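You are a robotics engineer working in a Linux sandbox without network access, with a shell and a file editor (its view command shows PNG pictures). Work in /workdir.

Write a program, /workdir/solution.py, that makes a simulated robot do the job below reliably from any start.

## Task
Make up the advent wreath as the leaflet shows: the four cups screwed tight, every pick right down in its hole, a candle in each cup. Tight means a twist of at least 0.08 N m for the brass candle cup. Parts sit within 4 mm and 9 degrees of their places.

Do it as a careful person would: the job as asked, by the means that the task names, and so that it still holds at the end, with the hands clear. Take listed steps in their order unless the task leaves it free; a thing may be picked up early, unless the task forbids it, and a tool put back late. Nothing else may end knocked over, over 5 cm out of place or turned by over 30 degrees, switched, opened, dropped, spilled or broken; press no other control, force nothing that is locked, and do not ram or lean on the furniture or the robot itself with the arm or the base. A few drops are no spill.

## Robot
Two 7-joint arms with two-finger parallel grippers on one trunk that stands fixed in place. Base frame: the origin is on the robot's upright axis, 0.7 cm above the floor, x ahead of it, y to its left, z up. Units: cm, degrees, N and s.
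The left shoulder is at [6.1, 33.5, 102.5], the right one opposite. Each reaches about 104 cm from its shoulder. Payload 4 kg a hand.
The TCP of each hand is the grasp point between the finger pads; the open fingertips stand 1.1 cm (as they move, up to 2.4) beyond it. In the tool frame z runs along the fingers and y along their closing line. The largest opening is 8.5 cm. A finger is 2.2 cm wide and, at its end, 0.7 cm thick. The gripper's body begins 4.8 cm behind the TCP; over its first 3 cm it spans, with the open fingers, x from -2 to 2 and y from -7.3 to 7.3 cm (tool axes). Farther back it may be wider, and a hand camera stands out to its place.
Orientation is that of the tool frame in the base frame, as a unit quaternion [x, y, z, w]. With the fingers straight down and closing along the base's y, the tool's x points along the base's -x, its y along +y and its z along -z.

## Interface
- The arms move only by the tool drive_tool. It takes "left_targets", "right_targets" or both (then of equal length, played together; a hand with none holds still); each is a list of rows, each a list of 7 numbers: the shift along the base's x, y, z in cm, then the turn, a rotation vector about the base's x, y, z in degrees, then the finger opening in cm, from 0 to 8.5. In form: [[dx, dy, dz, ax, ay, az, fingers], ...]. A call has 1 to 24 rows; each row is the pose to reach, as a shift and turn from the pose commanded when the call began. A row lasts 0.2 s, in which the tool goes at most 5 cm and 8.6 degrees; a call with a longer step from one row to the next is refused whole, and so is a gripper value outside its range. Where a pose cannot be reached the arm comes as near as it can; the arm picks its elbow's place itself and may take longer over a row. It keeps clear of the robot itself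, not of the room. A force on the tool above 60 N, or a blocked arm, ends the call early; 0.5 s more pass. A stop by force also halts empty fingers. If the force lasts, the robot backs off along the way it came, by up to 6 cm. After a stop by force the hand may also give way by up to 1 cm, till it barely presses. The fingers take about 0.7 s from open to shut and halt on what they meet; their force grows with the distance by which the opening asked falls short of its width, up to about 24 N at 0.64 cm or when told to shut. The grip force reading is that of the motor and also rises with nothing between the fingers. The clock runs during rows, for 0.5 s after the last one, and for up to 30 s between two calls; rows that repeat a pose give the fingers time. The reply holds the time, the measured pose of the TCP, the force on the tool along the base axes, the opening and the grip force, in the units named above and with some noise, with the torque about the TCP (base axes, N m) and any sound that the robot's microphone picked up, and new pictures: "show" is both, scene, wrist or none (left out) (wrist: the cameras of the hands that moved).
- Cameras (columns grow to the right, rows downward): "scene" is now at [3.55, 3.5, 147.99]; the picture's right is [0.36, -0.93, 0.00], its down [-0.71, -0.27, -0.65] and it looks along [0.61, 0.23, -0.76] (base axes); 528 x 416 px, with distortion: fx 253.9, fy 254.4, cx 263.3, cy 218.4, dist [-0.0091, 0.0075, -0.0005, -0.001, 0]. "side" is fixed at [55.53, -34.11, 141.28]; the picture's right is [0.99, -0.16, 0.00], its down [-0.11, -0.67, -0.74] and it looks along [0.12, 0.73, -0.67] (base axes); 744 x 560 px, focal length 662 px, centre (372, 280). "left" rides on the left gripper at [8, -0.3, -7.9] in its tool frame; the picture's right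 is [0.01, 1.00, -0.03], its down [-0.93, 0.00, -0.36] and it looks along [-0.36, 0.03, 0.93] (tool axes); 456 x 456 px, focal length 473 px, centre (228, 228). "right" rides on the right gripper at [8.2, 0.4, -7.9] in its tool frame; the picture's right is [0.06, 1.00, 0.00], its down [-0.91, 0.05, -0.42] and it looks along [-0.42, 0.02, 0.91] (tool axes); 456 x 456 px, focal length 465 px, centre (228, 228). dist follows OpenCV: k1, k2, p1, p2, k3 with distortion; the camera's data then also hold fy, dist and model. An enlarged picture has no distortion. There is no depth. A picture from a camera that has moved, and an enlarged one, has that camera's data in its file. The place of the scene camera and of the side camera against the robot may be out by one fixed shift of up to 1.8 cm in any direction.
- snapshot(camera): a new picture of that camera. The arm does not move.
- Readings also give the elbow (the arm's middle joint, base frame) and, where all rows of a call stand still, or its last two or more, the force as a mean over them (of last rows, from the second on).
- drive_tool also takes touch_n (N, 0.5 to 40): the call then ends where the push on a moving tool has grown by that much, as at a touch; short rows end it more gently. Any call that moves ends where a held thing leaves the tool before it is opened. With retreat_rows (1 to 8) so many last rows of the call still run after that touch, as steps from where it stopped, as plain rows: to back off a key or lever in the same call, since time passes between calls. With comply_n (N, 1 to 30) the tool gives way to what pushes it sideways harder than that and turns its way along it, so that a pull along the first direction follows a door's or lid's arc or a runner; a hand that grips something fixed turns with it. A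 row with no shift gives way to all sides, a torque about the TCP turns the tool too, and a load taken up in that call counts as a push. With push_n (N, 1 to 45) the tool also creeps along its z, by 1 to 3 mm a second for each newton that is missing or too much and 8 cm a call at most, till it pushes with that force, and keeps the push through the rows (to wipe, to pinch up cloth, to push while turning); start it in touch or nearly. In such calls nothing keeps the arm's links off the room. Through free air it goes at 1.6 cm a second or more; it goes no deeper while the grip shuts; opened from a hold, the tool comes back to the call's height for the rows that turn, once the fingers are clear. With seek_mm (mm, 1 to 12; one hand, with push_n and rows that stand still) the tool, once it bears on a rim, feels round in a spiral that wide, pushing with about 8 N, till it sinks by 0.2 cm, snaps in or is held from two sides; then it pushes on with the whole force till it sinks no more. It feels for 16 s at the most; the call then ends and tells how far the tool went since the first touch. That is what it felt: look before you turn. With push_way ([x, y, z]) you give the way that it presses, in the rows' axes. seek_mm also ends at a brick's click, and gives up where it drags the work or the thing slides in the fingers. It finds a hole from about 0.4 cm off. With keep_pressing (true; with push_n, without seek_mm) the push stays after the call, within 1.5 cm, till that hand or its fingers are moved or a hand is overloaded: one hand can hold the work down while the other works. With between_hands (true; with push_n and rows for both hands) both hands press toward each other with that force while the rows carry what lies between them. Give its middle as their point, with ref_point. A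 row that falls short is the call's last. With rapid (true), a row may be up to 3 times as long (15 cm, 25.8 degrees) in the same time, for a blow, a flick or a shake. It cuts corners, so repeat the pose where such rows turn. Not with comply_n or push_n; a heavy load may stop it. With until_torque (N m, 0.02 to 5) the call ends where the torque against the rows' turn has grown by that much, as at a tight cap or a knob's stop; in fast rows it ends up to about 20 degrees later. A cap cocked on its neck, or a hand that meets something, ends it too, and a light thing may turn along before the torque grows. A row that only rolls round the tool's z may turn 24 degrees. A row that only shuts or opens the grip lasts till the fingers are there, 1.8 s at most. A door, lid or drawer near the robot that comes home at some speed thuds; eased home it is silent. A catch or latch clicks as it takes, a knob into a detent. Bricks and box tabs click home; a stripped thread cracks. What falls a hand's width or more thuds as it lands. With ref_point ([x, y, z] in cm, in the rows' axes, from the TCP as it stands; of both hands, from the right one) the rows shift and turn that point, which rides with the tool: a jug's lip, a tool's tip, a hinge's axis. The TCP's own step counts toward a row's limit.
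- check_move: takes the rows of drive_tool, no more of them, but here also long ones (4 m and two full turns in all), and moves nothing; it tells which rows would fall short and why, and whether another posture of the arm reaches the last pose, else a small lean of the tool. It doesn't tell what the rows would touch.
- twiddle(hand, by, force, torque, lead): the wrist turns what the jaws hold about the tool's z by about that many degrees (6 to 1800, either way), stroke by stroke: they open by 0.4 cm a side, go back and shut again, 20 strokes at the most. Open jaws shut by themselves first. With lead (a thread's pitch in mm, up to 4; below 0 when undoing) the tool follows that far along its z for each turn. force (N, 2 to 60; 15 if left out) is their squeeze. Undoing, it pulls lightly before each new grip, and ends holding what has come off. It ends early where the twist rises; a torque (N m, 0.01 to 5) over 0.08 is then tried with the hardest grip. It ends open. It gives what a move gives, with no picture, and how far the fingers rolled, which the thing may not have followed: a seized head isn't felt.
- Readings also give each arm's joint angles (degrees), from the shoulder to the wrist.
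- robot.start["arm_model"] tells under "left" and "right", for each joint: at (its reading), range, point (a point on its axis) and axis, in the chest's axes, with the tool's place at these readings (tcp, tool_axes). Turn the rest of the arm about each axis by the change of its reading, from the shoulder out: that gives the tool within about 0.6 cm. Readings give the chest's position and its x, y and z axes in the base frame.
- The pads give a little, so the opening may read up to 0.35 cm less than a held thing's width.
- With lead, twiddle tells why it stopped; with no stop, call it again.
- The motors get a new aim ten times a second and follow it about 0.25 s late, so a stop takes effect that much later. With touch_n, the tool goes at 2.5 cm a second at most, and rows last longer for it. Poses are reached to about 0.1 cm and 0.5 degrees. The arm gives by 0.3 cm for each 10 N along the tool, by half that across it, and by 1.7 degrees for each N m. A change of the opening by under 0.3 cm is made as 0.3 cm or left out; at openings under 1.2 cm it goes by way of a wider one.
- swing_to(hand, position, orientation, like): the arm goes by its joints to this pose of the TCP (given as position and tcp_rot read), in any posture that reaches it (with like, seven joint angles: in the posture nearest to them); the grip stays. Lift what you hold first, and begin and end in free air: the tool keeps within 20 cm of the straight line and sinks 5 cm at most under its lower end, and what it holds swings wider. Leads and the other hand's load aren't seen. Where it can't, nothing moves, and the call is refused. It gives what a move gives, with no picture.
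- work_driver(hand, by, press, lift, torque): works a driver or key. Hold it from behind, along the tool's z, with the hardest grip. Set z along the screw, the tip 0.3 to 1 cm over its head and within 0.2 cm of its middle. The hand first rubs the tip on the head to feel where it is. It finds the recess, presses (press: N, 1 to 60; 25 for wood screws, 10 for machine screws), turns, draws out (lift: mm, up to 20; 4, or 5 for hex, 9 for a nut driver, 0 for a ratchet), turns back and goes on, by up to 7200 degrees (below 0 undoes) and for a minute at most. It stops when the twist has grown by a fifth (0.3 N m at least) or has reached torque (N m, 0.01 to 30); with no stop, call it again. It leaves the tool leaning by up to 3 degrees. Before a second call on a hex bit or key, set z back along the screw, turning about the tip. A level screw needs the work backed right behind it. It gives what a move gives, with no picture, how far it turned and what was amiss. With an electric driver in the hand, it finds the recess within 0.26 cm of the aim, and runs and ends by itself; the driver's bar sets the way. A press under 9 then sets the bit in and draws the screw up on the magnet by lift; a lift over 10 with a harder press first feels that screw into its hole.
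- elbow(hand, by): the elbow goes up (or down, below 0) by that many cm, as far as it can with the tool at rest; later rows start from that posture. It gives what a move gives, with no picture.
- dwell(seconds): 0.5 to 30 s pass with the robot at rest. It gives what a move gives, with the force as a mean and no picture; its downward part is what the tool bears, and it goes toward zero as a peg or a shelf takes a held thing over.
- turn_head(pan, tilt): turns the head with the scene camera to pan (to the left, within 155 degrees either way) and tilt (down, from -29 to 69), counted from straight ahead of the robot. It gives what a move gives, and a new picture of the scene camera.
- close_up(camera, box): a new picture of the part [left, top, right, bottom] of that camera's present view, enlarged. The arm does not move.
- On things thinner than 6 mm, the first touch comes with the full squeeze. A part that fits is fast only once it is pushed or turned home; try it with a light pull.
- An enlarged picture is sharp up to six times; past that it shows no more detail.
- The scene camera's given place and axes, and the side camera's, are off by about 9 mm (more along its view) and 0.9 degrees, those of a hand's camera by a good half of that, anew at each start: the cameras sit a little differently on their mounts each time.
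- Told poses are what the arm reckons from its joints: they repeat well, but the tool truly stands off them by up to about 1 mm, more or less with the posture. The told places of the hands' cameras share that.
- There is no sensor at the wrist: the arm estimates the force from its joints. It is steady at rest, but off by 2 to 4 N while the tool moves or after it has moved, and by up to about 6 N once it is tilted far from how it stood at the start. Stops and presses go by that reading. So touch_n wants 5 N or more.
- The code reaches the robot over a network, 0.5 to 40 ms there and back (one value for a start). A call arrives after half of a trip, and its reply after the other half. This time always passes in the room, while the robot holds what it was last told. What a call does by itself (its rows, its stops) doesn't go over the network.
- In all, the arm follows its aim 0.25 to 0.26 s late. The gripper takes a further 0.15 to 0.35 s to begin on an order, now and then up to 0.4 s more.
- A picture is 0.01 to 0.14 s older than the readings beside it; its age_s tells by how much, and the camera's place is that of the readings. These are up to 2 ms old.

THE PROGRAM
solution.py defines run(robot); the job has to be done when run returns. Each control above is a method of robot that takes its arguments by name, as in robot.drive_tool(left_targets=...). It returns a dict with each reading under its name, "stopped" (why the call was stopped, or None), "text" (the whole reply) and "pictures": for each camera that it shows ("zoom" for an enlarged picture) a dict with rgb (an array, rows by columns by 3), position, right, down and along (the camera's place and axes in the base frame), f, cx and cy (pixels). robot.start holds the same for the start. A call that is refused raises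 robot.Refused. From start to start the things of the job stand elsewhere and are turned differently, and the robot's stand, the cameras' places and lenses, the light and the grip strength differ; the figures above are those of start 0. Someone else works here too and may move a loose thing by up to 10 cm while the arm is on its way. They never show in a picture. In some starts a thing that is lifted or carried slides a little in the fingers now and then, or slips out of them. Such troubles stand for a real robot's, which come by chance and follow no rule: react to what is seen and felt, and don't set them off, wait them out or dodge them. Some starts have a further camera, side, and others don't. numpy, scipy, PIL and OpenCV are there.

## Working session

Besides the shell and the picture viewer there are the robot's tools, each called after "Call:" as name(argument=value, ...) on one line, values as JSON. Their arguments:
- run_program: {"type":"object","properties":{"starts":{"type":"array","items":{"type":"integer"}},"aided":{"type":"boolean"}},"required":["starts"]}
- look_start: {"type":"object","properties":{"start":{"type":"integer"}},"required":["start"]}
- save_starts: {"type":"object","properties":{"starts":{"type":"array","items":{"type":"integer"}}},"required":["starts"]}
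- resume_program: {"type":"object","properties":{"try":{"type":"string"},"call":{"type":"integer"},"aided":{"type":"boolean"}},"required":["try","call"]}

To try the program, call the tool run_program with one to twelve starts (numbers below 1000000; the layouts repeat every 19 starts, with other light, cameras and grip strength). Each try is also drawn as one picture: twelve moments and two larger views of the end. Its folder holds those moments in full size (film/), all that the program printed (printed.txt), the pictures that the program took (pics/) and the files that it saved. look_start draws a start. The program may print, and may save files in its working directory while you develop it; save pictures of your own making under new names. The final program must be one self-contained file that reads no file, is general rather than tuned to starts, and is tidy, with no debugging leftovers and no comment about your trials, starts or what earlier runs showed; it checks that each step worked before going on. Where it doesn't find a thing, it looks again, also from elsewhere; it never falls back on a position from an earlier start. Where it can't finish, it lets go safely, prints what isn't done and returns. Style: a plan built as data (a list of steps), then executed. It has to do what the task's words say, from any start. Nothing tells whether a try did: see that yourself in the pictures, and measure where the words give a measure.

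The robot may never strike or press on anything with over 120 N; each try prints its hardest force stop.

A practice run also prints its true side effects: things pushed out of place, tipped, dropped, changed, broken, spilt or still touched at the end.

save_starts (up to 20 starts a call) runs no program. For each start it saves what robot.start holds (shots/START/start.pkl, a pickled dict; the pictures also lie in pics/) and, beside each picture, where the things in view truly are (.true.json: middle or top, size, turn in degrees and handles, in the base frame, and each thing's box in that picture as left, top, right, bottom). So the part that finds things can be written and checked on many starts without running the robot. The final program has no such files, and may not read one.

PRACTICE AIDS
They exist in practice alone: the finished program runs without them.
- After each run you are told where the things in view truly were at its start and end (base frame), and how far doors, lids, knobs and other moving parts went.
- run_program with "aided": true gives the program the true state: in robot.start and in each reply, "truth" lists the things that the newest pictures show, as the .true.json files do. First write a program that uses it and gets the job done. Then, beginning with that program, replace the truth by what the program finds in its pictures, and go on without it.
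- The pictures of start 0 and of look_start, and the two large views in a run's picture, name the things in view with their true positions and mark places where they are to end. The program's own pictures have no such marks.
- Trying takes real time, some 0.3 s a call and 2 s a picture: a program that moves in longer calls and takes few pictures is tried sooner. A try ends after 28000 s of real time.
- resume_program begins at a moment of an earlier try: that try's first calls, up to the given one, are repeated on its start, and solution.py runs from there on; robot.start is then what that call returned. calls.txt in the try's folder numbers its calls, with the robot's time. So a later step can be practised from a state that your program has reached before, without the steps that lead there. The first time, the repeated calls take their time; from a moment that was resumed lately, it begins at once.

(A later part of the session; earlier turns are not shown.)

```bash
cd /workdir && ls -la . src dev && wc -l src/* && cat build.sh && cat src/a_base.py
```

```text
.:
total 140
drwxr-xr-x 10 agent agent  4096 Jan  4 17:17 .
drwxr-xr-x 22 root  root   4096 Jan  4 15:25 ..
drwxr-xr-x  2 agent agent  4096 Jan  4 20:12 __pycache__
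-rwxr-xr-x  1 agent agent   213 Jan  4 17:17 build.sh
drwxr-xr-x  2 agent agent  4096 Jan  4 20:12 dev
-rwxr-xr-x  1 agent agent    87 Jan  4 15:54 last.sh
-rw-r--r--  1 agent agent   505 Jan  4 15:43 mont.py
drwxr-xr-x  2 agent agent  4096 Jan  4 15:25 pics
drwxr-xr-x 61 agent agent  4096 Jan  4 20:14 runs
drwxr-xr-x 42 agent agent  4096 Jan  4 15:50 shots
-rw-r--r--  1 agent agent 82561 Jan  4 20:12 solution.py
drwxr-xr-x  2 agent agent  4096 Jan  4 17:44 src
drwxr-xr-x  3 agent agent  4096 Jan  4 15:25 start0
-rw-r--r--  1 agent agent   859 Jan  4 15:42 summ.py
drwxr-xr-x  2 agent agent  4096 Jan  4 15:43 v

dev:
total 996
drwxr-xr-x  2 agent agent   4096 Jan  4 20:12 .
drwxr-xr-x 10 agent agent   4096 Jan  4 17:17 ..
-rw-r--r--  1 agent agent  13605 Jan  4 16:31 aided_job.py
-rw-r--r--  1 agent agent 135260 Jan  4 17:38 bc.pkl
-rw-r--r--  1 agent agent  11249 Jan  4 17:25 cal.pkl
-rw-r--r--  1 agent agent   2218 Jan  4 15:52 cal0.py
-rw-r--r--  1 agent agent   2018 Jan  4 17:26 core.py
-rw-r--r--  1 agent agent   1358 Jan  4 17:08 data.py
-rw-r--r--  1 agent agent   3463 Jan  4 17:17 drop_job.py
-rw-r--r--  1 agent agent   1333 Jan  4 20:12 drops.py
-rw-r--r--  1 agent agent   1547 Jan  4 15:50 e1.py
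-rw-r--r--  1 agent agent   1957 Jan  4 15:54 e2.py
-rw-r--r--  1 agent agent   1223 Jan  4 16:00 e3.py
-rw-r--r--  1 agent agent   1733 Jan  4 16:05 e4.py
-rw-r--r--  1 agent agent    384 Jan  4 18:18 ed.py
-rw-r--r--  1 agent agent   4471 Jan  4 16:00 lib0.py
-rw-r--r--  1 agent agent    958 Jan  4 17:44 lint.py
-rw-r--r--  1 agent agent   2311 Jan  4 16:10 prof.py
-rw-r--r--  1 agent agent   3470 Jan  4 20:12 rp.py
-rw-r--r--  1 agent agent 582089 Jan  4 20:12 sl.pkl
-rw-r--r--  1 agent agent   1151 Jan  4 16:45 slides.py
-rw-r--r--  1 agent agent  77466 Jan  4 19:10 sol_014.py
-rw-r--r--  1 agent agent    373 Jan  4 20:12 t1.py
-rw-r--r--  1 agent agent   5272 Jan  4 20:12 t2.py
-rw-r--r--  1 agent agent   1657 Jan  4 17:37 t_bc.py
-rw-r--r--  1 agent agent   1364 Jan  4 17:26 t_busy.py
-rw-r--r--  1 agent agent   1008 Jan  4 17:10 t_cal.py
-rw-r--r--  1 agent agent    782 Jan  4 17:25 t_cal2.py
-rw-r--r--  1 agent agent   2547 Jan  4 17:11 t_col.py
-rw-r--r--  1 agent agent   2893 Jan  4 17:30 t_det.py
-rw-r--r--  1 agent agent   1331 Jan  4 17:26 t_fit.py
-rw-r--r--  1 agent agent   1660 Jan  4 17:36 t_leaf.py
-rw-r--r--  1 agent agent    516 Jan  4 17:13 t_map.py
-rw-r--r--  1 agent agent   1244 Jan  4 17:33 t_post.py
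-rw-r--r--  1 agent agent   1535 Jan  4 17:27 t_prof.py
-rw-r--r--  1 agent agent    523 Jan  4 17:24 t_show.py
-rw-r--r--  1 agent agent    843 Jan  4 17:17 t_slip.py
-rw-r--r--  1 agent agent   1442 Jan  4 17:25 t_tab.py
-rw-r--r--  1 agent agent   3056 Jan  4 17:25 tb.pkl
-rw-r--r--  1 agent agent   1073 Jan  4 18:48 th.py
-rw-r--r--  1 agent agent   1268 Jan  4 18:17 ti.py
-rw-r--r--  1 agent agent    930 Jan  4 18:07 tl.py
-rw-r--r--  1 agent agent   1095 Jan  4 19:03 tp.py
-rw-r--r--  1 agent agent    537 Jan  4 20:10 tq.py
-rw-r--r--  1 agent agent   1101 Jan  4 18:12 ts.py
-rw-r--r--  1 agent agent   1198 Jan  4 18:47 tt.py
-rw-r--r--  1 agent agent   3309 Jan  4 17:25 wb.pkl
-rw-r--r--  1 agent agent   4277 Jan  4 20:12 wrap.py

src:
total 100
drwxr-xr-x  2 agent agent  4096 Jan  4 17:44 .
drwxr-xr-x 10 agent agent  4096 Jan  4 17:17 ..
-rw-r--r--  1 agent agent 10393 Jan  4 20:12 a_base.py
-rw-r--r--  1 agent agent  5303 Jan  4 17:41 b1_view.py
-rw-r--r--  1 agent agent  6859 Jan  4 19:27 b2_slice.py
-rw-r--r--  1 agent agent  8704 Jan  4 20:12 b3_parts.py
-rw-r--r--  1 agent agent  6928 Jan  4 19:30 b4_bench.py
-rw-r--r--  1 agent agent  8694 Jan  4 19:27 c_arm.py
-rw-r--r--  1 agent agent 10527 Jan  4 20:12 d_grips.py
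-rw-r--r--  1 agent agent 19534 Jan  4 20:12 e_job.py
  292 src/a_base.py
  120 src/b1_view.py
  134 src/b2_slice.py
  181 src/b3_parts.py
  132 src/b4_bench.py
  185 src/c_arm.py
  223 src/d_grips.py
  418 src/e_job.py
 1685 total
#!/bin/bash
# usage: build.sh [extra files]
cd /workdir; for f in src/*.py "$@"; do cat $f; echo; done | sed -e :a -e '/^\n*$/{$d;N;ba' -e '}' > solution.py; python3 -m py_compile solution.py && wc -l solution.py
"""Makes up the advent wreath: cups screwed on, picks pushed home, candles set in.

Units are cm, degrees, N and N m; places are in the robot's base frame.
"""
from contextlib import closing
from dataclasses import dataclass, field, replace
from functools import cached_property, partial
from itertools import product

import cv2
import numpy as np
from scipy.optimize import least_squares
from scipy.spatial.transform import Rotation

# ---------------------------------------------------------------- the kit
# Its proportions for a slice of 22 cm; the true size is measured at the start.
SLICE_RADIUS, SLICE_THICKNESS = 11.0, 5.0
INNER_RING, OUTER_RING, STUD_RING = 3.1, 8.4, 7.6
HOLE_RADIUS, HOLE_DEPTH = 0.27, 2.0
STUD_HEIGHT, THREAD_LENGTH, THREAD_PITCH = 0.8, 0.35, 0.1
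CUP_HEIGHT, CUP_DEPTH, FLANGE_HEIGHT = 3.2, 2.0, 1.15
RACK_HEIGHT = 2.6
LEAFLET_WIDTH, LEAFLET_HEIGHT, LEAFLET_LEAN = 42.0, 28.0, 24.0


@dataclass(frozen=True)
class Shape:
    pieces: tuple       # convex pieces from the foot up: a material and its (height, radius) steps
    grip_height: float
    grip_width: float
    rests: tuple        # its axis's angles from upright when it lies on a table


STEM = ("leaf", ((0, 0.25), (2.2, 0.25)))
SHAPES = {
    "cup": Shape((("brass", ((0, 1.1), (0.55, 1.1))),
                  ("brass", ((0.55, 1.1), (0.85, 1.95), (1.15, 2.0))),
                  ("brass", ((1.15, 1.35), (3.2, 1.4)))), 2.1, 2.7, (105, 45, 175)),
    "ball": Shape((STEM, ("silver", ((2.3, 0.25), (2.42, 0.61), (2.77, 1.13), (3.3, 1.48),
                                     (3.9, 1.6), (4.5, 1.48), (5.03, 1.13), (5.38, 0.61),
                                     (5.5, 0.0)))), 3.9, 3.17, (69,)),
    "cone": Shape((STEM, ("frost", ((2.2, 0.25), (2.4, 1.2), (3.0, 1.55), (3.7, 1.62), (4.9, 1.2),
                                    (5.8, 0.6), (6.1, 0.0)))), 3.8, 2.95, (90, 119)),
    "boxwood": Shape((STEM, ("leaf", ((2.2, 0.25), (2.6, 1.9), (3.1, 2.2), (3.9, 2.1),
                                      (4.9, 1.45), (5.4, 0.4)))), 3.8, 4.3, (90, 127, 170)),
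    "candle": Shape((("wax", ((0, 0.95), (0.2, 1.08), (2.0, 1.08))),
                     ("wax", ((2.0, 1.08), (9.8, 1.08), (10.6, 0.6), (11.0, 0.1)))),
                    7.2, 2.16, (90,)),
}


@dataclass(frozen=True)
class Seat:
    """The place of one part on the slice."""
    kind: str
    radius: float
    angle: float        # from the side that faces the leaflet, toward the left
    height: float       # of the part's foot over the slice's top
    depth: float        # how far the part goes into or onto its seat

    def __str__(self):
        return f"the {self.kind} at {self.angle} degrees"


# ---------------------------------------------------------------- the plan
CUPS = [Seat("cup", STUD_RING, angle, 0.0, STUD_HEIGHT) for angle in (-45, 45, -135, 135)]
PICKS = [Seat(kind, ring, angle, -HOLE_DEPTH, HOLE_DEPTH)
         for kind, ring, angles in (("cone", INNER_RING, (0, 180)),
                                    ("ball", INNER_RING, (-90, 90)),
                                    ("boxwood", OUTER_RING, (0, 90, -90, 180)))
         for angle in angles]
CANDLES = [Seat("candle", STUD_RING, cup.angle, CUP_HEIGHT - CUP_DEPTH, CUP_DEPTH) for cup in CUPS]

# Each step names a method of Job and its arguments.
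PLAN = [("find_slice",),
        ("gauge_slice", "left"),
        ("gauge_slice", "right"),
        ("survey",),
        *[(action, seat) for seat in CUPS for action in ("place", "tighten")],
        *[("place", seat) for seat in PICKS + CANDLES],
        ("check_wreath",)]

# ---------------------------------------------------------------- the robot
UPPER_ARM, FOREARM, WRIST_TO_TCP = 42.1, 31.4, 31.0
NEAREST_WRIST, FARTHEST_WRIST = 29.0, 71.5
MAX_OPENING = 8.5
WORK_HEIGHT = 80.0      # of things on a common table; it only sizes the first look
UP = np.array([0.0, 0.0, 1.0])


class Setback(Exception):
    """A step went wrong in a way that a fresh look and another try may mend."""


# ---------------------------------------------------------------- geometry
def norm(v):
    return np.linalg.norm(v, axis=-1)


def unit(v):
    return v / norm(v)[..., None]


def wrap(angle, period=360.0):
    return (angle + period / 2) % period - period / 2


def heading(azimuth):
    a = np.radians(azimuth)
    return np.stack([np.cos(a), np.sin(a), np.zeros_like(a)], -1)


def azimuth_of(v):
    return np.degrees(np.arctan2(v[..., 1], v[..., 0]))


def circle(radius, count):
    return radius * heading(np.arange(count) * 360 / count)


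def angle_between(a, b):
    return np.degrees(np.arctan2(norm(np.cross(a, b)), np.sum(a * b, -1)))


def turn(rotvec):
    return Rotation.from_rotvec(rotvec, degrees=True).as_matrix()


def rotvec_of(matrix):
    return Rotation.from_matrix(matrix).as_rotvec(degrees=True)


def swing(a, b):
    """The rotation vector that takes direction a to direction b by the shortest way."""
    axis = np.cross(a, b)
    return axis / max(norm(axis), 1e-9) * angle_between(a, b)


def tool_axes(azimuth, tilt=0.0, roll=0.0):
    """Fingers down with the camera toward the azimuth, then leaning that way, then rolled."""
    return Rotation.from_euler("ZYZ", [azimuth, 180 - tilt, 180 + roll], degrees=True).as_matrix()


@dataclass(frozen=True)
class Pose:
    place: np.ndarray
    axes: np.ndarray

    def __matmul__(self, other):
        return Pose(self.apply(other.place), self.axes @ other.axes)

    def apply(self, points):
        return points @ self.axes.T + self.place

    def inverse(self):
        return Pose(-self.place @ self.axes, self.axes.T)

    def shifted(self, by):
        return Pose(self.place + by, self.axes)

    def turned(self, rotvec, pivot):
        matrix = turn(rotvec)
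        return Pose(pivot + matrix @ (self.place - pivot), matrix @ self.axes)

    @property
    def wrist(self):
        return self.place - WRIST_TO_TCP * self.axes[:, 2]


@dataclass(eq=False)
class Part:
    kind: str
    scale: float
    foot: np.ndarray
    axis: np.ndarray = field(default_factory=UP.copy)

    @property
    def pieces(self):
        return [(material, self.scale * np.array(steps))
                for material, steps in SHAPES[self.kind].pieces]

    @property
    def profile(self):
        return np.vstack([steps for _, steps in self.pieces])

    @property
    def radius(self):
        return self.profile[:, 1].max()

    @property
    def width(self):
        return self.scale * SHAPES[self.kind].grip_width

    @property
    def middle(self):
        """The point on the axis that the fingers close on."""
        return self.at(SHAPES[self.kind].grip_height)

    @property
    def upright(self):
        return angle_between(self.axis, UP) < 15

    @property
    def leeway(self):
        """How much wider than the part the fingers open; a fallen part may lie in a tight spot."""
        return 1.6 if self.upright else 0.8

    def at(self, height):
        return self.foot + self.scale * height * self.axis

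    def moved(self, pose):
        return Part(self.kind, self.scale, pose.apply(self.foot), pose.axes @ self.axis)

    def rings(self, count, profile=None):
        """Points round the part's surface: one ring for each step of the profile."""
        height, radius = (self.profile if profile is None else profile).T[..., None, None]
        round_about = circle(1.0, count) @ turn(swing(UP, self.axis)).T
        return self.foot + height * self.axis + radius * round_about

    def skin(self, count=8):
        height, radius = self.profile.T
        steps = np.union1d(height, np.arange(0, height[-1], 12 / count))
        return self.rings(count, np.c_[steps, np.interp(steps, height, radius)]).reshape(-1, 3)

    def distance(self, points):
        """How far the points are from the part; below 0 inside it."""
        along = (points - self.foot) @ self.axis
        out = norm(points - self.foot - along[..., None] * self.axis)
        profile = self.profile
        return np.min([cylinder_distance(out, along, (r0 + r1) / 2, h0, h1)
                       for (h0, r0), (h1, r1) in zip(profile, profile[1:])], axis=0)


def cylinder_distance(out, along, radius, low, high):
    side, end = out - radius, np.maximum(low - along, along - high)
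    return np.hypot(np.maximum(side, 0), np.maximum(end, 0)) + np.minimum(np.maximum(side, end), 0)


@dataclass(frozen=True)
class Slice:
    centre: np.ndarray      # of the top face
    yaw: float              # toward hole number 0 of either ring
    scale: float

    def at(self, radius, angle):
        return self.centre + self.scale * radius * heading(self.yaw + angle)

    def seated(self, seat):
        """The part as it is to stand in that seat."""
        foot = self.at(seat.radius, seat.angle) + self.scale * seat.height * UP
        return Part(seat.kind, self.scale, foot)

    def is_under(self, point):
        return norm((point - self.centre)[:2]) < self.radius

    @property
    def holes(self):
        return np.vstack([self.at(ring, 90.0 * np.arange(4)) for ring in (INNER_RING, OUTER_RING)])

    @property
    def radius(self):
        return self.scale * SLICE_RADIUS

    @property
    def table_height(self):
        return self.centre[2] - self.scale * SLICE_THICKNESS


def fingertip_reach(opening):
    """How far the fingertips stand beyond the TCP."""
    return np.sqrt(32.66 - (opening / 2 - 0.6) ** 2) - 3.315


def finger_points(opening):
    """A cloud of points on each of the two fingers, in the tool frame."""
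    tip, gap = fingertip_reach(opening), opening / 2
    sections = ((0, 0.7, 1.1), (0.7, 1.2, 1.1), (1.6, 1.45, 1.1), (2.6, 1.55, 1.1),
                (3.6, 1.8, 1.2), (4.6, 2.9, 1.4), (6.0, 3.2, 1.6))
    return np.array([[(x * half_width, side * (gap + y * thickness), tip - back)
                      for (back, thickness, half_width), x, y
                      in product(sections, (-1, 0, 1), (0, 1))] for side in (-1, 1)])


def hand_points(opening):
    """Points on the fingers, the gripper's body, the camera and the wrist, in the tool frame."""
    body = product((-2, 2), (-7, -4.5, -2, 0, 2, 4.5, 7), (-5, -8))
    camera = product((5, 7.5, 10), (-2.2, 0, 2.2), (-7, -10.5))
    wrist = [circle(radius, 8) + z * UP
             for z, radius in ((-9, 4.5), (-13, 6.5), (-18, 7.5), (-25, 5), (-31, 5))]
    return np.vstack([*finger_points(opening), *body, *camera, *wrist])
```

```bash
cd /workdir && cat src/e_job.py
```

```text
# ---------------------------------------------------------------- the job
TRIES = 7               # for each step of the plan
MOST_TOUCHES = 50       # in feeling for a seat
# Where to look for parts: (distance from the slice's middle, angle from the leaflet's side).
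LOOKOUTS = [(24, 70), (24, 122), (18, 180), (22, -125), (22, -70)]
FURTHER_LOOKOUTS = [(0, 0), (14, -45), (34, -90), (32, -140), (28, 180), (16, -155), (16, 150),
                    (36, 140), (38, 105), (38, 70), (16, 95), (14, 45)]


class Job:
    def __init__(self, robot):
        readings = dict(robot.start)
        self.arms = [Arm(robot, name, readings) for name in ("left", "right")]
        self.arm = self.arms[0]     # the one at work; the other waits at home
        self.has_side_camera = "side" in robot.start["pictures"]
        self.bench = None
        self.source = None          # where the held part's foot was, and the tool's axes there
        self.as_taken = None        # a picture of that part in the fingers
        self.turned = 0.0           # how far the cup that was taken last has been screwed on
        self.snags = []             # where parts were when they were gone for

    def carry_out(self, action, *arguments):
        """Does one step of the plan, trying anew after a setback; tells whether it is done."""
        for attempt in range(TRIES):
            try:
                if attempt:
                    self.recover()
                getattr(self, action)(*arguments)
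                return True
            except Setback as setback:
                print(f"{action}: {setback}")
        return False

    def recover(self):
        """Empties the hand, then looks anew at where it was and at the slice."""
        if self.bench:
            spot = np.r_[self.arm.pose.place[:2], self.bench.slice.centre[2]]
            self.empty_hand()
            self.go_home()
            if all(arm.wood_colour is not None for arm in self.arms):
                self.bench.note(self.look_at_slice())
                self.look_round([spot], lambda: True)

    def finish(self):
        if self.bench:
            for action in (self.empty_hand, self.put_down_here, self.go_home):
                try:
                    action()
                except Setback as setback:
                    print(f"{action.__name__}: {setback}")

    # ---- getting about
    def travel(self, goal, ignore=None):
        """Goes up, across and down to the pose, no higher than it takes to clear everything."""
        arm, options = self.arm, []
        for extra in np.arange(0, 21, 1.5):
            height = max(arm.pose.place[2], goal.place[2]) + extra
            start, end = [arm.raised(pose, height - pose.place[2]) for pose in (arm.pose, goal)]
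            way = np.array([pose.apply(arm.bulk()) for pose in arm.line(start, end, 1.5)])
            room = self.bench.clearance(way, ignore).min()
            options.append((min(room, 1.4) - 0.02 * extra, start, end))
            if room > 1.4:
                break
        arm.move(*max(options, key=lambda option: option[0])[1:], goal)

    def is_wound_up(self):
        """Whether the arm's joints have strayed far from the plain elbow-up posture."""
        return abs(self.arm.reading("joint angles") - self.arm.posture(self.arm.pose)).max() > 45

    def go_home(self):
        if norm(self.arm.pose.place - self.arm.home.place) > 1:
            try:
                self.travel(self.arm.home)
            except Setback:
                if self.bench.clearance(self.arm.pose.apply(self.arm.bulk())) < 6:
                    raise
                self.arm.swing_home()
        if self.is_wound_up():
            self.arm.swing_home()

    def use(self, arm):
        if arm is not self.arm or self.is_wound_up():
            self.go_home()
        self.arm = arm

    # ---- looking
    def look_at(self, target, distance, other=None):
        """A picture of the target from above, by the working hand if it can get there."""
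        for further, arm in product((0, 5, 10), sorted(self.arms, key=lambda a: a is not self.arm)):
            pose = plan_view(self.bench, arm, target, distance + further, other)
            if pose:
                if arm is not self.arm:
                    self.use(arm)
                arm.opening = MAX_OPENING
                self.travel(pose)
                return arm.look()
        raise Setback("neither hand can look there")

    def look_at_slice(self, radius=0.0, angle=0.0):
        """A picture of the slice round that point of it; its place is brought up to date."""
        for distance, aside in [(34, 0), (42, 0), *product([42], circle(9, 3))]:
            view = self.look_at(self.bench.slice.at(radius, angle) + aside, distance)
            if self.bench.relocate(view, self.bench.slice.centre, 15):
                return view
        raise Setback("the slice is out of sight")

    def look_round(self, spots, wanted):
        """Looks for parts at one spot after another, for as long as that is wanted."""
        for spot in spots:
            if not wanted():
                break
            nearest = min(self.arms, key=lambda a: norm(spot - a.shoulder) - 6 * (a is self.arm))
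            if plan_view(self.bench, nearest, spot, 38):
                self.use(nearest)
                self.bench.note(self.look_at(spot, 38))

    def hunt(self, kinds, lookouts):
        spots = [self.bench.slice.at(*lookout) for lookout in lookouts]
        self.look_round(spots, lambda: any(map(self.bench.lacks, kinds)))

    def inspect(self, part):
        """The part as two close pictures show it."""
        wood = self.bench.slice
        first = self.look_at(part.middle, 20)
        views = [first, self.look_at(part.middle, 20, first)]
        self.bench.note(first)
        self.bench.forget(part)
        levels = wood.table_height + wood.scale * np.array([0, 0.5, 1, 1.5]) * SLICE_THICKNESS
        for pixel in sorted(blobs(first, part), key=lambda pixel: norm(pixel - first.centre))[:2]:
            found = recognise(views, part, pixel, levels)
            if found and all(norm(found.middle - other.middle) > 2 for other in self.bench.seated):
                self.bench.add(found)
                if norm(found.middle - part.middle) < 5:
                    return found
        raise Setback(f"the {part.kind} is no longer where it was")

    # ---- the steps that find things
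    def wide_views(self):
        """Pictures of the whole table from one camera and direction after another."""
        yield "scene", self.arm.call("snapshot", camera="scene")
        if self.has_side_camera:
            yield "side", self.arm.call("snapshot", camera="side")
        for pan in (0, 30, -30):
            yield "scene", self.arm.call("turn_head", pan=pan, tilt=48)
        for arm, inward in product(self.arms, (20, 50)):
            arm.move(Pose(arm.home.place + [6, 0, 14], tool_axes(-arm.side * inward, 60)))
            try:
                yield arm.name, arm.call("snapshot", camera=arm.name)
            finally:
                arm.move(arm.home)

    def find_slice(self):
        for arm in self.arms:
            arm.swing_home()
        with closing(self.wide_views()) as replies:
            for camera, reply in replies:
                view = View.of(reply["pictures"][camera])
                for near in view.on_level(warm_patches(view), WORK_HEIGHT):
                    if view.pixels_per_cm(near) < 1:
                        continue
                    zoom = self.arm.call("close_up", camera=camera, box=view.box_round(near, 15))
                    wood = spot_slice(View.of(zoom["pictures"]["zoom"]), near)
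                    if wood:
                        self.bench = Bench(wood)
                        return
        raise Setback("no camera shows the slice")

    def gauge_slice(self, hand):
        """Measures the slice, the leaflet and the hand's own camera by looks from all sides."""
        self.use(next(arm for arm in self.arms if arm.name == hand))
        arm, bench, sightings = self.arm, self.bench, []
        for aside, tilt, roll, distance in ((0, 24, 0, 42), (0, 24, 70, 30), (0, 24, -70, 30),
                                            (0, 50, 0, 26), (40, 30, 0, 23), (-40, 30, 0, 23)):
            azimuth = arm.bearing(bench.slice.centre) + aside
            target = bench.slice.centre + 3 * bool(roll) * heading(azimuth + roll)
            pose = arm.viewpoint(target, distance, tool_axes(azimuth, tilt, roll))
            self.travel(arm.leaned_into_reach(pose, target))
            picture = arm.picture()
            holes = sight_holes(picture, bench.slice)
            if holes:
                sightings.append((picture, *holes))
            elif not sightings:
                self.go_home()
                self.find_slice()
                raise Setback("the slice was not under the hand")
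            bench.slice, correction, misfit = adjust(sightings, bench.slice)
            views = [replace(view, pose=view.pose @ correction) for view, _, _ in sightings]
            colour = wood_colour(views, bench.slice)
            views = [replace(view, wood=colour) for view in views]
            bench.leaflet = find_leaflet(views, bench.slice) or bench.leaflet
        if len(sightings) < 5 or misfit > 1.5:
            raise Setback("the pictures of the slice do not agree")
        arm.correction, arm.wood_colour = correction, colour

    def survey(self):
        """Finds the loose parts, their racks and the leaflet's ends."""
        bench, wood = self.bench, self.bench.slice
        back = azimuth_of(bench.leaflet.axes[:, 0] if bench.leaflet else wood.centre)
        bench.slice = replace(wood, yaw=back + wrap(wood.yaw - back, 90.0))
        views = [self.look_at(wood.centre, 38)]
        for distance, angle in LOOKOUTS[::-1]:
            spot = wood.centre + distance * heading(back + angle)
            self.use(min(self.arms, key=lambda a: norm(spot - a.shoulder) - 6 * (a is self.arm)))
            views.append(self.look_at(spot, 38))
        bench.leaflet = find_leaflet(views, wood) or bench.leaflet
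        for view in views:
            bench.note(view)
        self.hunt(SHAPES, FURTHER_LOOKOUTS)
        bench.spare_spots = [np.r_[part.foot[:2], wood.table_height]
                             for part in bench.loose if part.kind == "cup"]

    # ---- handling one part
    def grip(self, part, pose, width):
        arm = self.arm
        arm.opening = width + part.leeway
        self.travel(pose.shifted(4.5 * UP), part)
        views = [arm.look()]
        now = fitted(part, views, SLIDE)
        if norm(now.middle - part.middle) > 0.7 or not is_there(views, now):
            raise Setback(f"the {part.kind} has been moved")
        if arm.feel(pose, 0.5) and norm(arm.pose.place - pose.place) > 0.5:
            raise Setback(f"the fingers met something on their way to the {part.kind}")
        arm.fingers(0)
        if not 0.75 < arm.width / width < 1.2:
            raise Setback(f"the fingers did not close on the {part.kind}")

    def take(self, part, transfer):
        arm = self.arm
        self.grip(part, transfer.take, transfer.width)
        self.as_taken = arm.look()
        arm.load = part.moved(arm.pose.inverse())
        arm.load.foot[1] -= arm.load.middle[1]
        self.bench.forget(part)
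        self.source, self.turned = Pose(arm.held.foot, arm.pose.axes), 0.0
        arm.move(arm.pose.shifted(3.5 * UP), step=0.7)
        self.check_hold()

    def check_hold(self):
        """Makes sure that the part still sits in the fingers as it did; returns the picture."""
        arm, view = self.arm, self.arm.look()
        slid = slippage(self.as_taken, view, arm.held)
        if slid > 0.65:
            arm.load.foot -= slid * UP @ arm.pose.axes
            raise Setback(f"the {arm.load.kind} has slid in the fingers")
        return view

    def over(self, place, axes):
        """The tool's pose with these axes that has the held part's foot at that place."""
        return Pose(place - axes @ self.arm.load.foot, axes)

    def put_down(self, *poses):
        """Sets the held part down at the first of these poses of the tool that it goes down to."""
        arm = self.arm
        for pose in poses:
            self.travel(pose.shifted(3 * UP))
            arm.feel(pose.shifted(-0.5 * UP), 0.15)
            if (arm.pose.place - pose.place)[2] < 1:
                break
        self.bench.add(arm.held)
        arm.let_go()

    def put_down_here(self):
        arm = self.arm
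        if arm.load:
            drop = arm.held.skin()[:, 2].min() - self.bench.slice.table_height
            arm.feel(arm.pose.shifted(-drop * UP), 0.3)
            arm.let_go()

    def empty_hand(self):
        """Puts a held part back where it was taken, or else on a spare spot."""
        arm, bench = self.arm, self.bench
        if arm.load:
            spots = [spot for spot in bench.spare_spots
                     if bench.clearance(spot + circle(2.5, 8) + 2 * UP) > 1]
            back, *spares = [self.over(at, self.source.axes) for at in (self.source.place, *spots)]
            arm.move(arm.raised(arm.pose, 3), step=1)
            self.put_down(back, *[pose for pose in spares if np.isfinite(arm.strain(pose))])
        elif arm.opening < MAX_OPENING:
            arm.let_go()

    def sight_seat(self, seat, pose):
        """Measures the seat anew from close by, with the hand that holds its part."""
        bench = self.bench
        place = bench.slice.at(seat.radius, seat.angle)
        marks = np.array([mark for _, mark in bench.marks()])
        mark = marks[np.argmin(norm(marks - place) + 0.1 * norm(marks - bench.slice.centre))]
        self.travel(plan_sighting(bench, self.arm, pose, mark + max(0, 2 * seat.height) * UP))
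        if not bench.relocate(self.check_hold(), place, 2):
            raise Setback("the slice has been moved")

    def probe(self, pose, hover, lowest):
        """Lowers the tool gently between these heights over the pose; tells where it stops."""
        arm = self.arm
        start = pose.shifted(hover * UP)
        arm.move(arm.pose.shifted(max(0, (start.place - arm.pose.place)[2]) * UP), start)
        arm.feel(pose.shifted(lowest * UP), 0.07)
        return (arm.held.foot - pose.apply(arm.load.foot))[2]

    def insert(self, seat, axes):
        """Feels for the seat with the held part, touch by touch, and pushes the part home."""
        arm, goal = self.arm, self.bench.slice.seated(seat)
        home, rim, sink = self.over(goal.foot, axes), goal.scale * seat.depth, 0.8
        hover, search = rim + 0.9, Search(np.cross(UP, axes[:, 1]), norm(goal.middle - goal.foot))
        self.travel(home.shifted((rim + 2.0) * UP))
        self.check_hold()
        if seat.kind == "cup":
            # A cup sinks only a little onto its stud, so the stud's top is felt first, off centre.
            rim, sink = self.probe(home.shifted(0.55 * axes[:, 1]), hover, rim - 0.9), 0.32
        for _ in range(MOST_TOUCHES):
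            aim = home.shifted(search.likeliest())
            height = self.probe(aim, hover, rim - sink - 0.15)
            if height < rim - sink:
                break
            search.missed(arm.held.foot - goal.foot)
            hover = max(rim, height) + 0.35
        else:
            raise Setback(f"{seat} does not go in")
        arm.feel(aim.shifted(-0.8 * UP), 0.15)
        if seat.kind != "cup" and (arm.held.foot - goal.foot)[2] > 0.3:
            arm.press_down(14)
            if (arm.held.foot - goal.foot)[2] > 0.8:
                raise Setback(f"{seat} does not go right down")

    def next_part(self, seat):
        """The part to take next: one that is in the way on the slice, else the handiest."""
        def rank(part):
            snags = sum(norm(part.middle - snag) < 2 for snag in self.snags)
            astray = self.bench.slice.is_under(part.middle)
            return snags // 2, not astray, not part.upright, norm(part.foot[:2])

        self.hunt([seat.kind], LOOKOUTS + FURTHER_LOOKOUTS)
        parts = [part for part in self.bench.loose if part.kind == seat.kind]
        if not parts:
            raise Setback(f"no {seat.kind} is to be found")
        part = min(parts, key=rank)
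        self.snags.append(part.middle)
        return part

    # ---- the steps that build the wreath
    def place(self, seat):
        bench = self.bench
        for _ in range(3):
            part, goal = self.next_part(seat), bench.slice.seated(seat)
            rough = plan_transfer(bench, self.arms, part, goal)
            self.use(rough.arm if rough else self.arm)
            part = self.inspect(part)
            if bench.holds(seat, part):
                bench.forget(part)
                break
            transfer = (plan_transfer(bench, [self.arm], part, goal)
                        or plan_transfer(bench, self.arms, part, goal)
                        or plan_regrip(bench, self.arms, part, goal))
            if not transfer:
                raise Setback(f"there is no way to grip the {seat.kind}")
            if transfer.arm is not self.arm:
                self.use(transfer.arm)
            self.take(part, transfer)
            if transfer.goal is goal:
                self.sight_seat(seat, transfer.give)
                self.insert(seat, transfer.give.axes)
                self.release_into(seat)
                break
            self.put_down(self.over(transfer.goal.foot, transfer.give.axes))
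        else:
            raise Setback(f"the {seat.kind} does not stay as it is put down")
        bench.filled.append(seat)

    def looks_right(self, seat):
        """Whether a look from above, or else one from aside, shows the part in its seat."""
        return any(self.bench.shows_filled(self.look_at_slice(seat.radius * out, seat.angle), seat)
                   for out in (0.5, 1.0))

    def release_into(self, seat):
        part = self.bench.slice.seated(seat)
        self.bench.add(part)
        self.arm.let_go()
        if not self.looks_right(seat):
            raise Setback(f"{seat} does not look right")
        self.bench.forget(part)

    def tighten(self, seat):
        self.make_sure([seat])
        cup = self.bench.slice.seated(replace(seat, height=THREAD_LENGTH))
        strokes = replace(plan_strokes(self.bench, self.arms, cup), turned=self.turned)
        self.use(strokes.arm)
        self.grip(cup, strokes.pose(0), cup.width)
        try:
            strokes.run_down()
        finally:
            self.turned = min(strokes.turned, LEAST_TURNING)
        self.arm.let_go()
        if not self.looks_right(seat):
            raise Setback(f"{seat} has come off its stud")

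    def make_sure(self, seats):
        """Places anew each of these parts that a fresh look does not show in its seat."""
        bench, view = self.bench, self.look_at_slice()
        for seat in [seat for seat in seats if seat in bench.filled]:
            if not (bench.shows_filled(view, seat) or self.looks_right(seat)):
                bench.filled.remove(seat)
                bench.add(bench.slice.seated(seat))
        for seat in seats:
            if seat not in bench.filled:
                self.place(seat)

    def check_wreath(self):
        self.make_sure(PICKS + CANDLES)


def run(robot):
    job, steps = Job(robot), list(PLAN)
    while steps and job.carry_out(*steps[0]):
        steps.pop(0)
    job.finish()
    for step in steps:
        print("Not done:", *step)
    if not steps:
        print("The wreath is made up.")
```

```bash
cd /workdir && cat src/d_grips.py
```

```text
# ---------------------------------------------------------------- grips, strokes and viewpoints
LEAST_TURNING, MOST_TURNING = 720, 2200     # a cup gets tight somewhere between these
PROOF_ANGLE = 45                            # one and a half of its facets


@dataclass(frozen=True)
class Transfer:
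    """A way to take a part with one hand and to bring it to its goal."""
    cost: float
    arm: Arm
    take: Pose
    give: Pose
    width: float
    goal: Part


def by_flange(part, tilt):
    """Fingers that come from a cup's underside can only take it by its flange."""
    return part.kind == "cup" and abs(tilt) > 115


def grip_pose(part, azimuth, tilt):
    """The tool holding the part, with its fingers leaning by the tilt from the part's axis."""
    axes = turn(swing(UP, part.axis)) @ tool_axes(azimuth, tilt)
    point, inset = part.middle, 1.3 if part.kind == "candle" else 1.0
    if part.kind == "cup":
        inset = 0.7
        over_flange = 0 if by_flange(part, tilt) else 0.2 + abs(part.axis @ axes) @ [1.1, 0, inset]
        point = part.at(FLANGE_HEIGHT) + over_flange * part.axis
    fingertip = point[2] + inset * axes[2, 2] - 1.1 * abs(axes[2, 0])
    off_ground = 0 if part.upright else max(0, part.skin()[:, 2].min() + 0.35 - fingertip)
    return Pose(point + off_ground * UP - axes[:, 2] * (fingertip_reach(part.width) - inset), axes)


def room_for(bench, poses, part, opening):
    """The room round the hand as it comes down to each of the poses to grip the part."""
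    points = np.array([pose.apply(hand_points(opening)) for pose in poses])
    return bench.clearance(np.hstack([points, points + 2 * UP]), part)


def best_grip(bench, arm, part, tilt, opening):
    """The cost and the pose of the handiest grip with that tilt."""
    first, step = (bench.slice.yaw, 9) if abs(part.axis[2]) > 0.8 else (azimuth_of(part.axis), 180)
    poses = [grip_pose(part, first + angle, tilt) for angle in range(0, 360, step)]
    options = [(max(arm.strain(pose), arm.strain(pose.shifted(6 * UP))), pose) for pose in poses]
    best = (np.inf, None)
    for strain, pose in sorted(options, key=lambda option: option[0]):
        if strain >= best[0]:
            break
        room = room_for(bench, [pose], part, opening)[0]
        cost = strain + 60 * max(0, 0.8 - room) ** 2
        if room > -0.1 and cost < best[0]:
            best = (cost, pose)
    return best


def plan_transfer(bench, arms, part, goal, tilts=range(-55, 56, 5)):
    """The handiest way to bring the part to its goal, or None."""
    best = None
    if bench.clearance(goal.skin() + 2.2 * UP * goal.upright, part) < -0.3:
        return None
    for tilt, arm in product(sorted(tilts, key=abs), arms):
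        base = (tilt / 28) ** 2 * (1 if tilt >= 0 else 2) * goal.upright
        if best and base > best.cost:
            continue
        width = 2 * part.radius if by_flange(part, tilt) else part.width
        taking, take = best_grip(bench, arm, part, tilt, width + part.leeway)
        giving, give = best_grip(bench, arm, goal, tilt, width + 1.0) if take else (0, None)
        if give and not (best and best.cost < base + taking + giving):
            best = Transfer(base + taking + giving, arm, take, give, width, goal)
    return best


def plan_regrip(bench, arms, part, goal):
    """A way to put the part down so that it can then be brought to its goal, or None."""
    axes = [UP] if part.kind in ("cup", "candle") else []
    lying = turn(SHAPES[part.kind].rests[0] * np.cross(UP, circle(1.0, 12))) @ UP
    axes += sorted(lying, key=lambda axis: axis @ goal.foot)[:7]
    for axis, spot in product(axes, bench.spare_spots):
        rest = replace(part, foot=spot - 0.6 * part.profile[-1, 0] * axis, axis=axis)
        rest.foot[2] += spot[2] - rest.rings(32)[..., 2].min()
        first = plan_transfer(bench, arms, part, rest, range(-170, 171, 10))
        if first and plan_transfer(bench, arms, rest, goal):
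            return first
    return None


@dataclass
class Strokes:
    """Turns a cup clockwise about its own axis, whichever way the fingers lean."""
    arm: Arm
    cup: Part
    start: Pose
    sweep: float            # of one stroke
    turned: float = 0.0     # since the cup was set on its stud
    angle: float = 0.0      # within the present stroke
    idle_twists: list = field(default_factory=list)     # torque readings with no load

    def pose(self, angle, lift=0.0):
        sunk = min(THREAD_PITCH * self.turned / 360, THREAD_LENGTH)
        return self.start.turned(-angle * UP, self.cup.foot).shifted((lift - sunk) * UP)

    def arc(self, end, lift=0.0):
        pace = 120 / max(15, angle_between(self.start.axes[:, 2], -UP))
        count = int(np.ceil(abs(end - self.angle) / pace))
        return [self.pose(angle, lift) for angle in np.linspace(self.angle, end, count + 1)]

    def turn_to(self, end, **options):
        arm = self.arm
        arm.follow(self.arc(end) + [self.pose(end)], **options)
        now = arm.lean_and_twist(self.start)[1] - arm.lean_and_twist(arm.aim)[1]
        self.turned, self.angle = self.turned + max(now - self.angle, 1), now
        if arm.width < 0.75 * self.cup.width:
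            raise Setback("the fingers have slipped off the cup")

    def regrip(self):
        self.arm.fingers(self.cup.width + 2.0)
        self.arm.follow(self.arc(0, lift=0.4) + 2 * [self.pose(0)])
        self.arm.fingers(0)
        self.angle = 0.0

    def stands_fast(self):
        """Twists on in small steps, and tells whether the cup withstands that.

        A tight cup pries the jaws apart with its facets, which takes about 0.2 N m,
        or else it resists with so much that the noisy torque reading is sure to show it."""
        arm, narrowest, twists = self.arm, self.arm.width, []
        for angle in self.angle + np.arange(5, PROOF_ANGLE + 1, 5):
            self.turn_to(angle)
            narrowest = min(narrowest, arm.width)
            twists.append(arm.twist)
            if arm.width > narrowest + 0.06 or sum(twists[-3:] - np.median(self.idle_twists)) > 1:
                return True
        self.idle_twists += twists
        return False

    def run_down(self):
        while self.turned < MOST_TURNING:
            nearly_down = self.turned >= LEAST_TURNING
            if self.sweep - self.angle < (PROOF_ANGLE if nearly_down else 15):
                self.regrip()
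            self.idle_twists.append(self.arm.twist)
            if nearly_down and self.stands_fast():
                return
            self.turn_to(self.sweep, until_torque=0.2 if nearly_down else 0.35)
            if self.turned < LEAST_TURNING:
                self.idle_twists.append(self.arm.twist)
        raise Setback("the cup does not get tight")


def plan_strokes(bench, arms, cup):
    """The strokes with the widest sweep and the least lean that there is room for."""
    options = []
    for arm, tilt in product(arms, range(0, 46, 5)):
        widest = 130 if tilt <= 10 else 70
        angles = np.arange(-widest, widest + 1, 10.0)
        poses = [grip_pose(cup, arm.bearing(cup.foot) + angle, tilt) for angle in angles]
        free = room_for(bench, poses, cup, cup.width + 2.0) > 0.4
        free &= [np.isfinite(arm.strain(pose.shifted(2 * unit(pose.wrist - arm.shoulder))))
                 and np.isfinite(arm.strain(pose.shifted(5 * UP))) for pose in poses]
        start = angles[~free & (angles >= 0)].min(initial=widest + 10) - 10
        end = angles[~free & (angles <= 0)].max(initial=-widest - 10) + 10
        if start - end > PROOF_ANGLE:
            cost = 600 / (start - end) + (tilt / 20) ** 2
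            options.append((cost, Strokes(arm, cup, poses[list(angles).index(start)], start - end)))
    if not options:
        raise Setback("there is no room to turn the cup")
    return min(options, key=lambda option: option[0])[1]


def first_clear(bench, arm, options, room):
    """The clear poses among the (cost, pose) options, the cheapest first."""
    for cost, pose in sorted(options, key=lambda option: option[0]):
        if np.isfinite(cost) and bench.clearance(pose.apply(arm.bulk())) > room:
            yield pose


def plan_view(bench, arm, target, distance, other=None):
    """A pose from which the hand looks down at the target; well apart from the other view."""
    options = []
    for aside, tilt, roll in product(range(-60, 61, 30), range(-16, 57, 8), range(-90, 91, 45)):
        pose = arm.viewpoint(target, distance, tool_axes(arm.bearing(target) + aside, tilt, roll))
        way = arm.camera(pose).axes[:, 2]
        cost = (angle_between(way, -UP) / (25 if other else 10)) ** 2 + 0.5 * arm.strain(pose)
        if other:
            cost += ((angle_between(way, other.pose.axes[:, 2]) - 32) / 7) ** 2
        options.append((cost, pose))
    return next(first_clear(bench, arm, options, 2.0), None)


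def plan_sighting(bench, arm, pose, target):
    """A pose near this one from which the camera sees the target past the held part."""
    options = []
    for offset in product(range(-3, 7, 3), range(-6, 7, 2), range(6, 23, 2)):
        there = Pose(target - pose.axes @ offset, pose.axes)
        way = there.place - pose.place
        options.append((way[2] + 0.3 * norm(way), arm.leaned_into_reach(there, target)))
    for there in first_clear(bench, arm, options, 1.2):
        in_view = arm.view_from(there).shows(target + np.vstack([circle(2.4, 8), circle(1, 4)]))
        if in_view.all() and np.isfinite(arm.strain(there)):
            return there
    raise Setback("the seat cannot be seen past the held part")


class Search:
    """Keeps the odds of where a seat truly is, as an offset from where it was seen."""

    def __init__(self, along, lever):
        """A part that swings in the fingers takes its foot along that way, by that lever."""
        cells = np.mgrid[-1.2:1.21:0.04, -1.2:1.21:0.04].T
        self.offsets = np.dstack([cells, np.zeros(cells.shape[:2])])
        local = self.offsets @ np.array([along, np.cross(UP, along)]).T
        self.odds = sum(share / np.prod(spread) * np.exp(-0.5 * norm(local / spread) ** 2)
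                        for share, spread in ((0.7, (0.12, 0.1)), (0.15, (0.3, 0.3)),
                                              (0.15, (0.15 + 0.06 * lever, 0.12))))

    def likeliest(self):
        catch = blurred(self.odds, 1.5)
        return self.offsets[np.unravel_index(catch.argmax(), catch.shape)]

    def missed(self, offset):
        self.odds *= 1 - 0.9 * np.exp(-(norm((self.offsets - offset)[..., :2]) / 0.11) ** 3)
```

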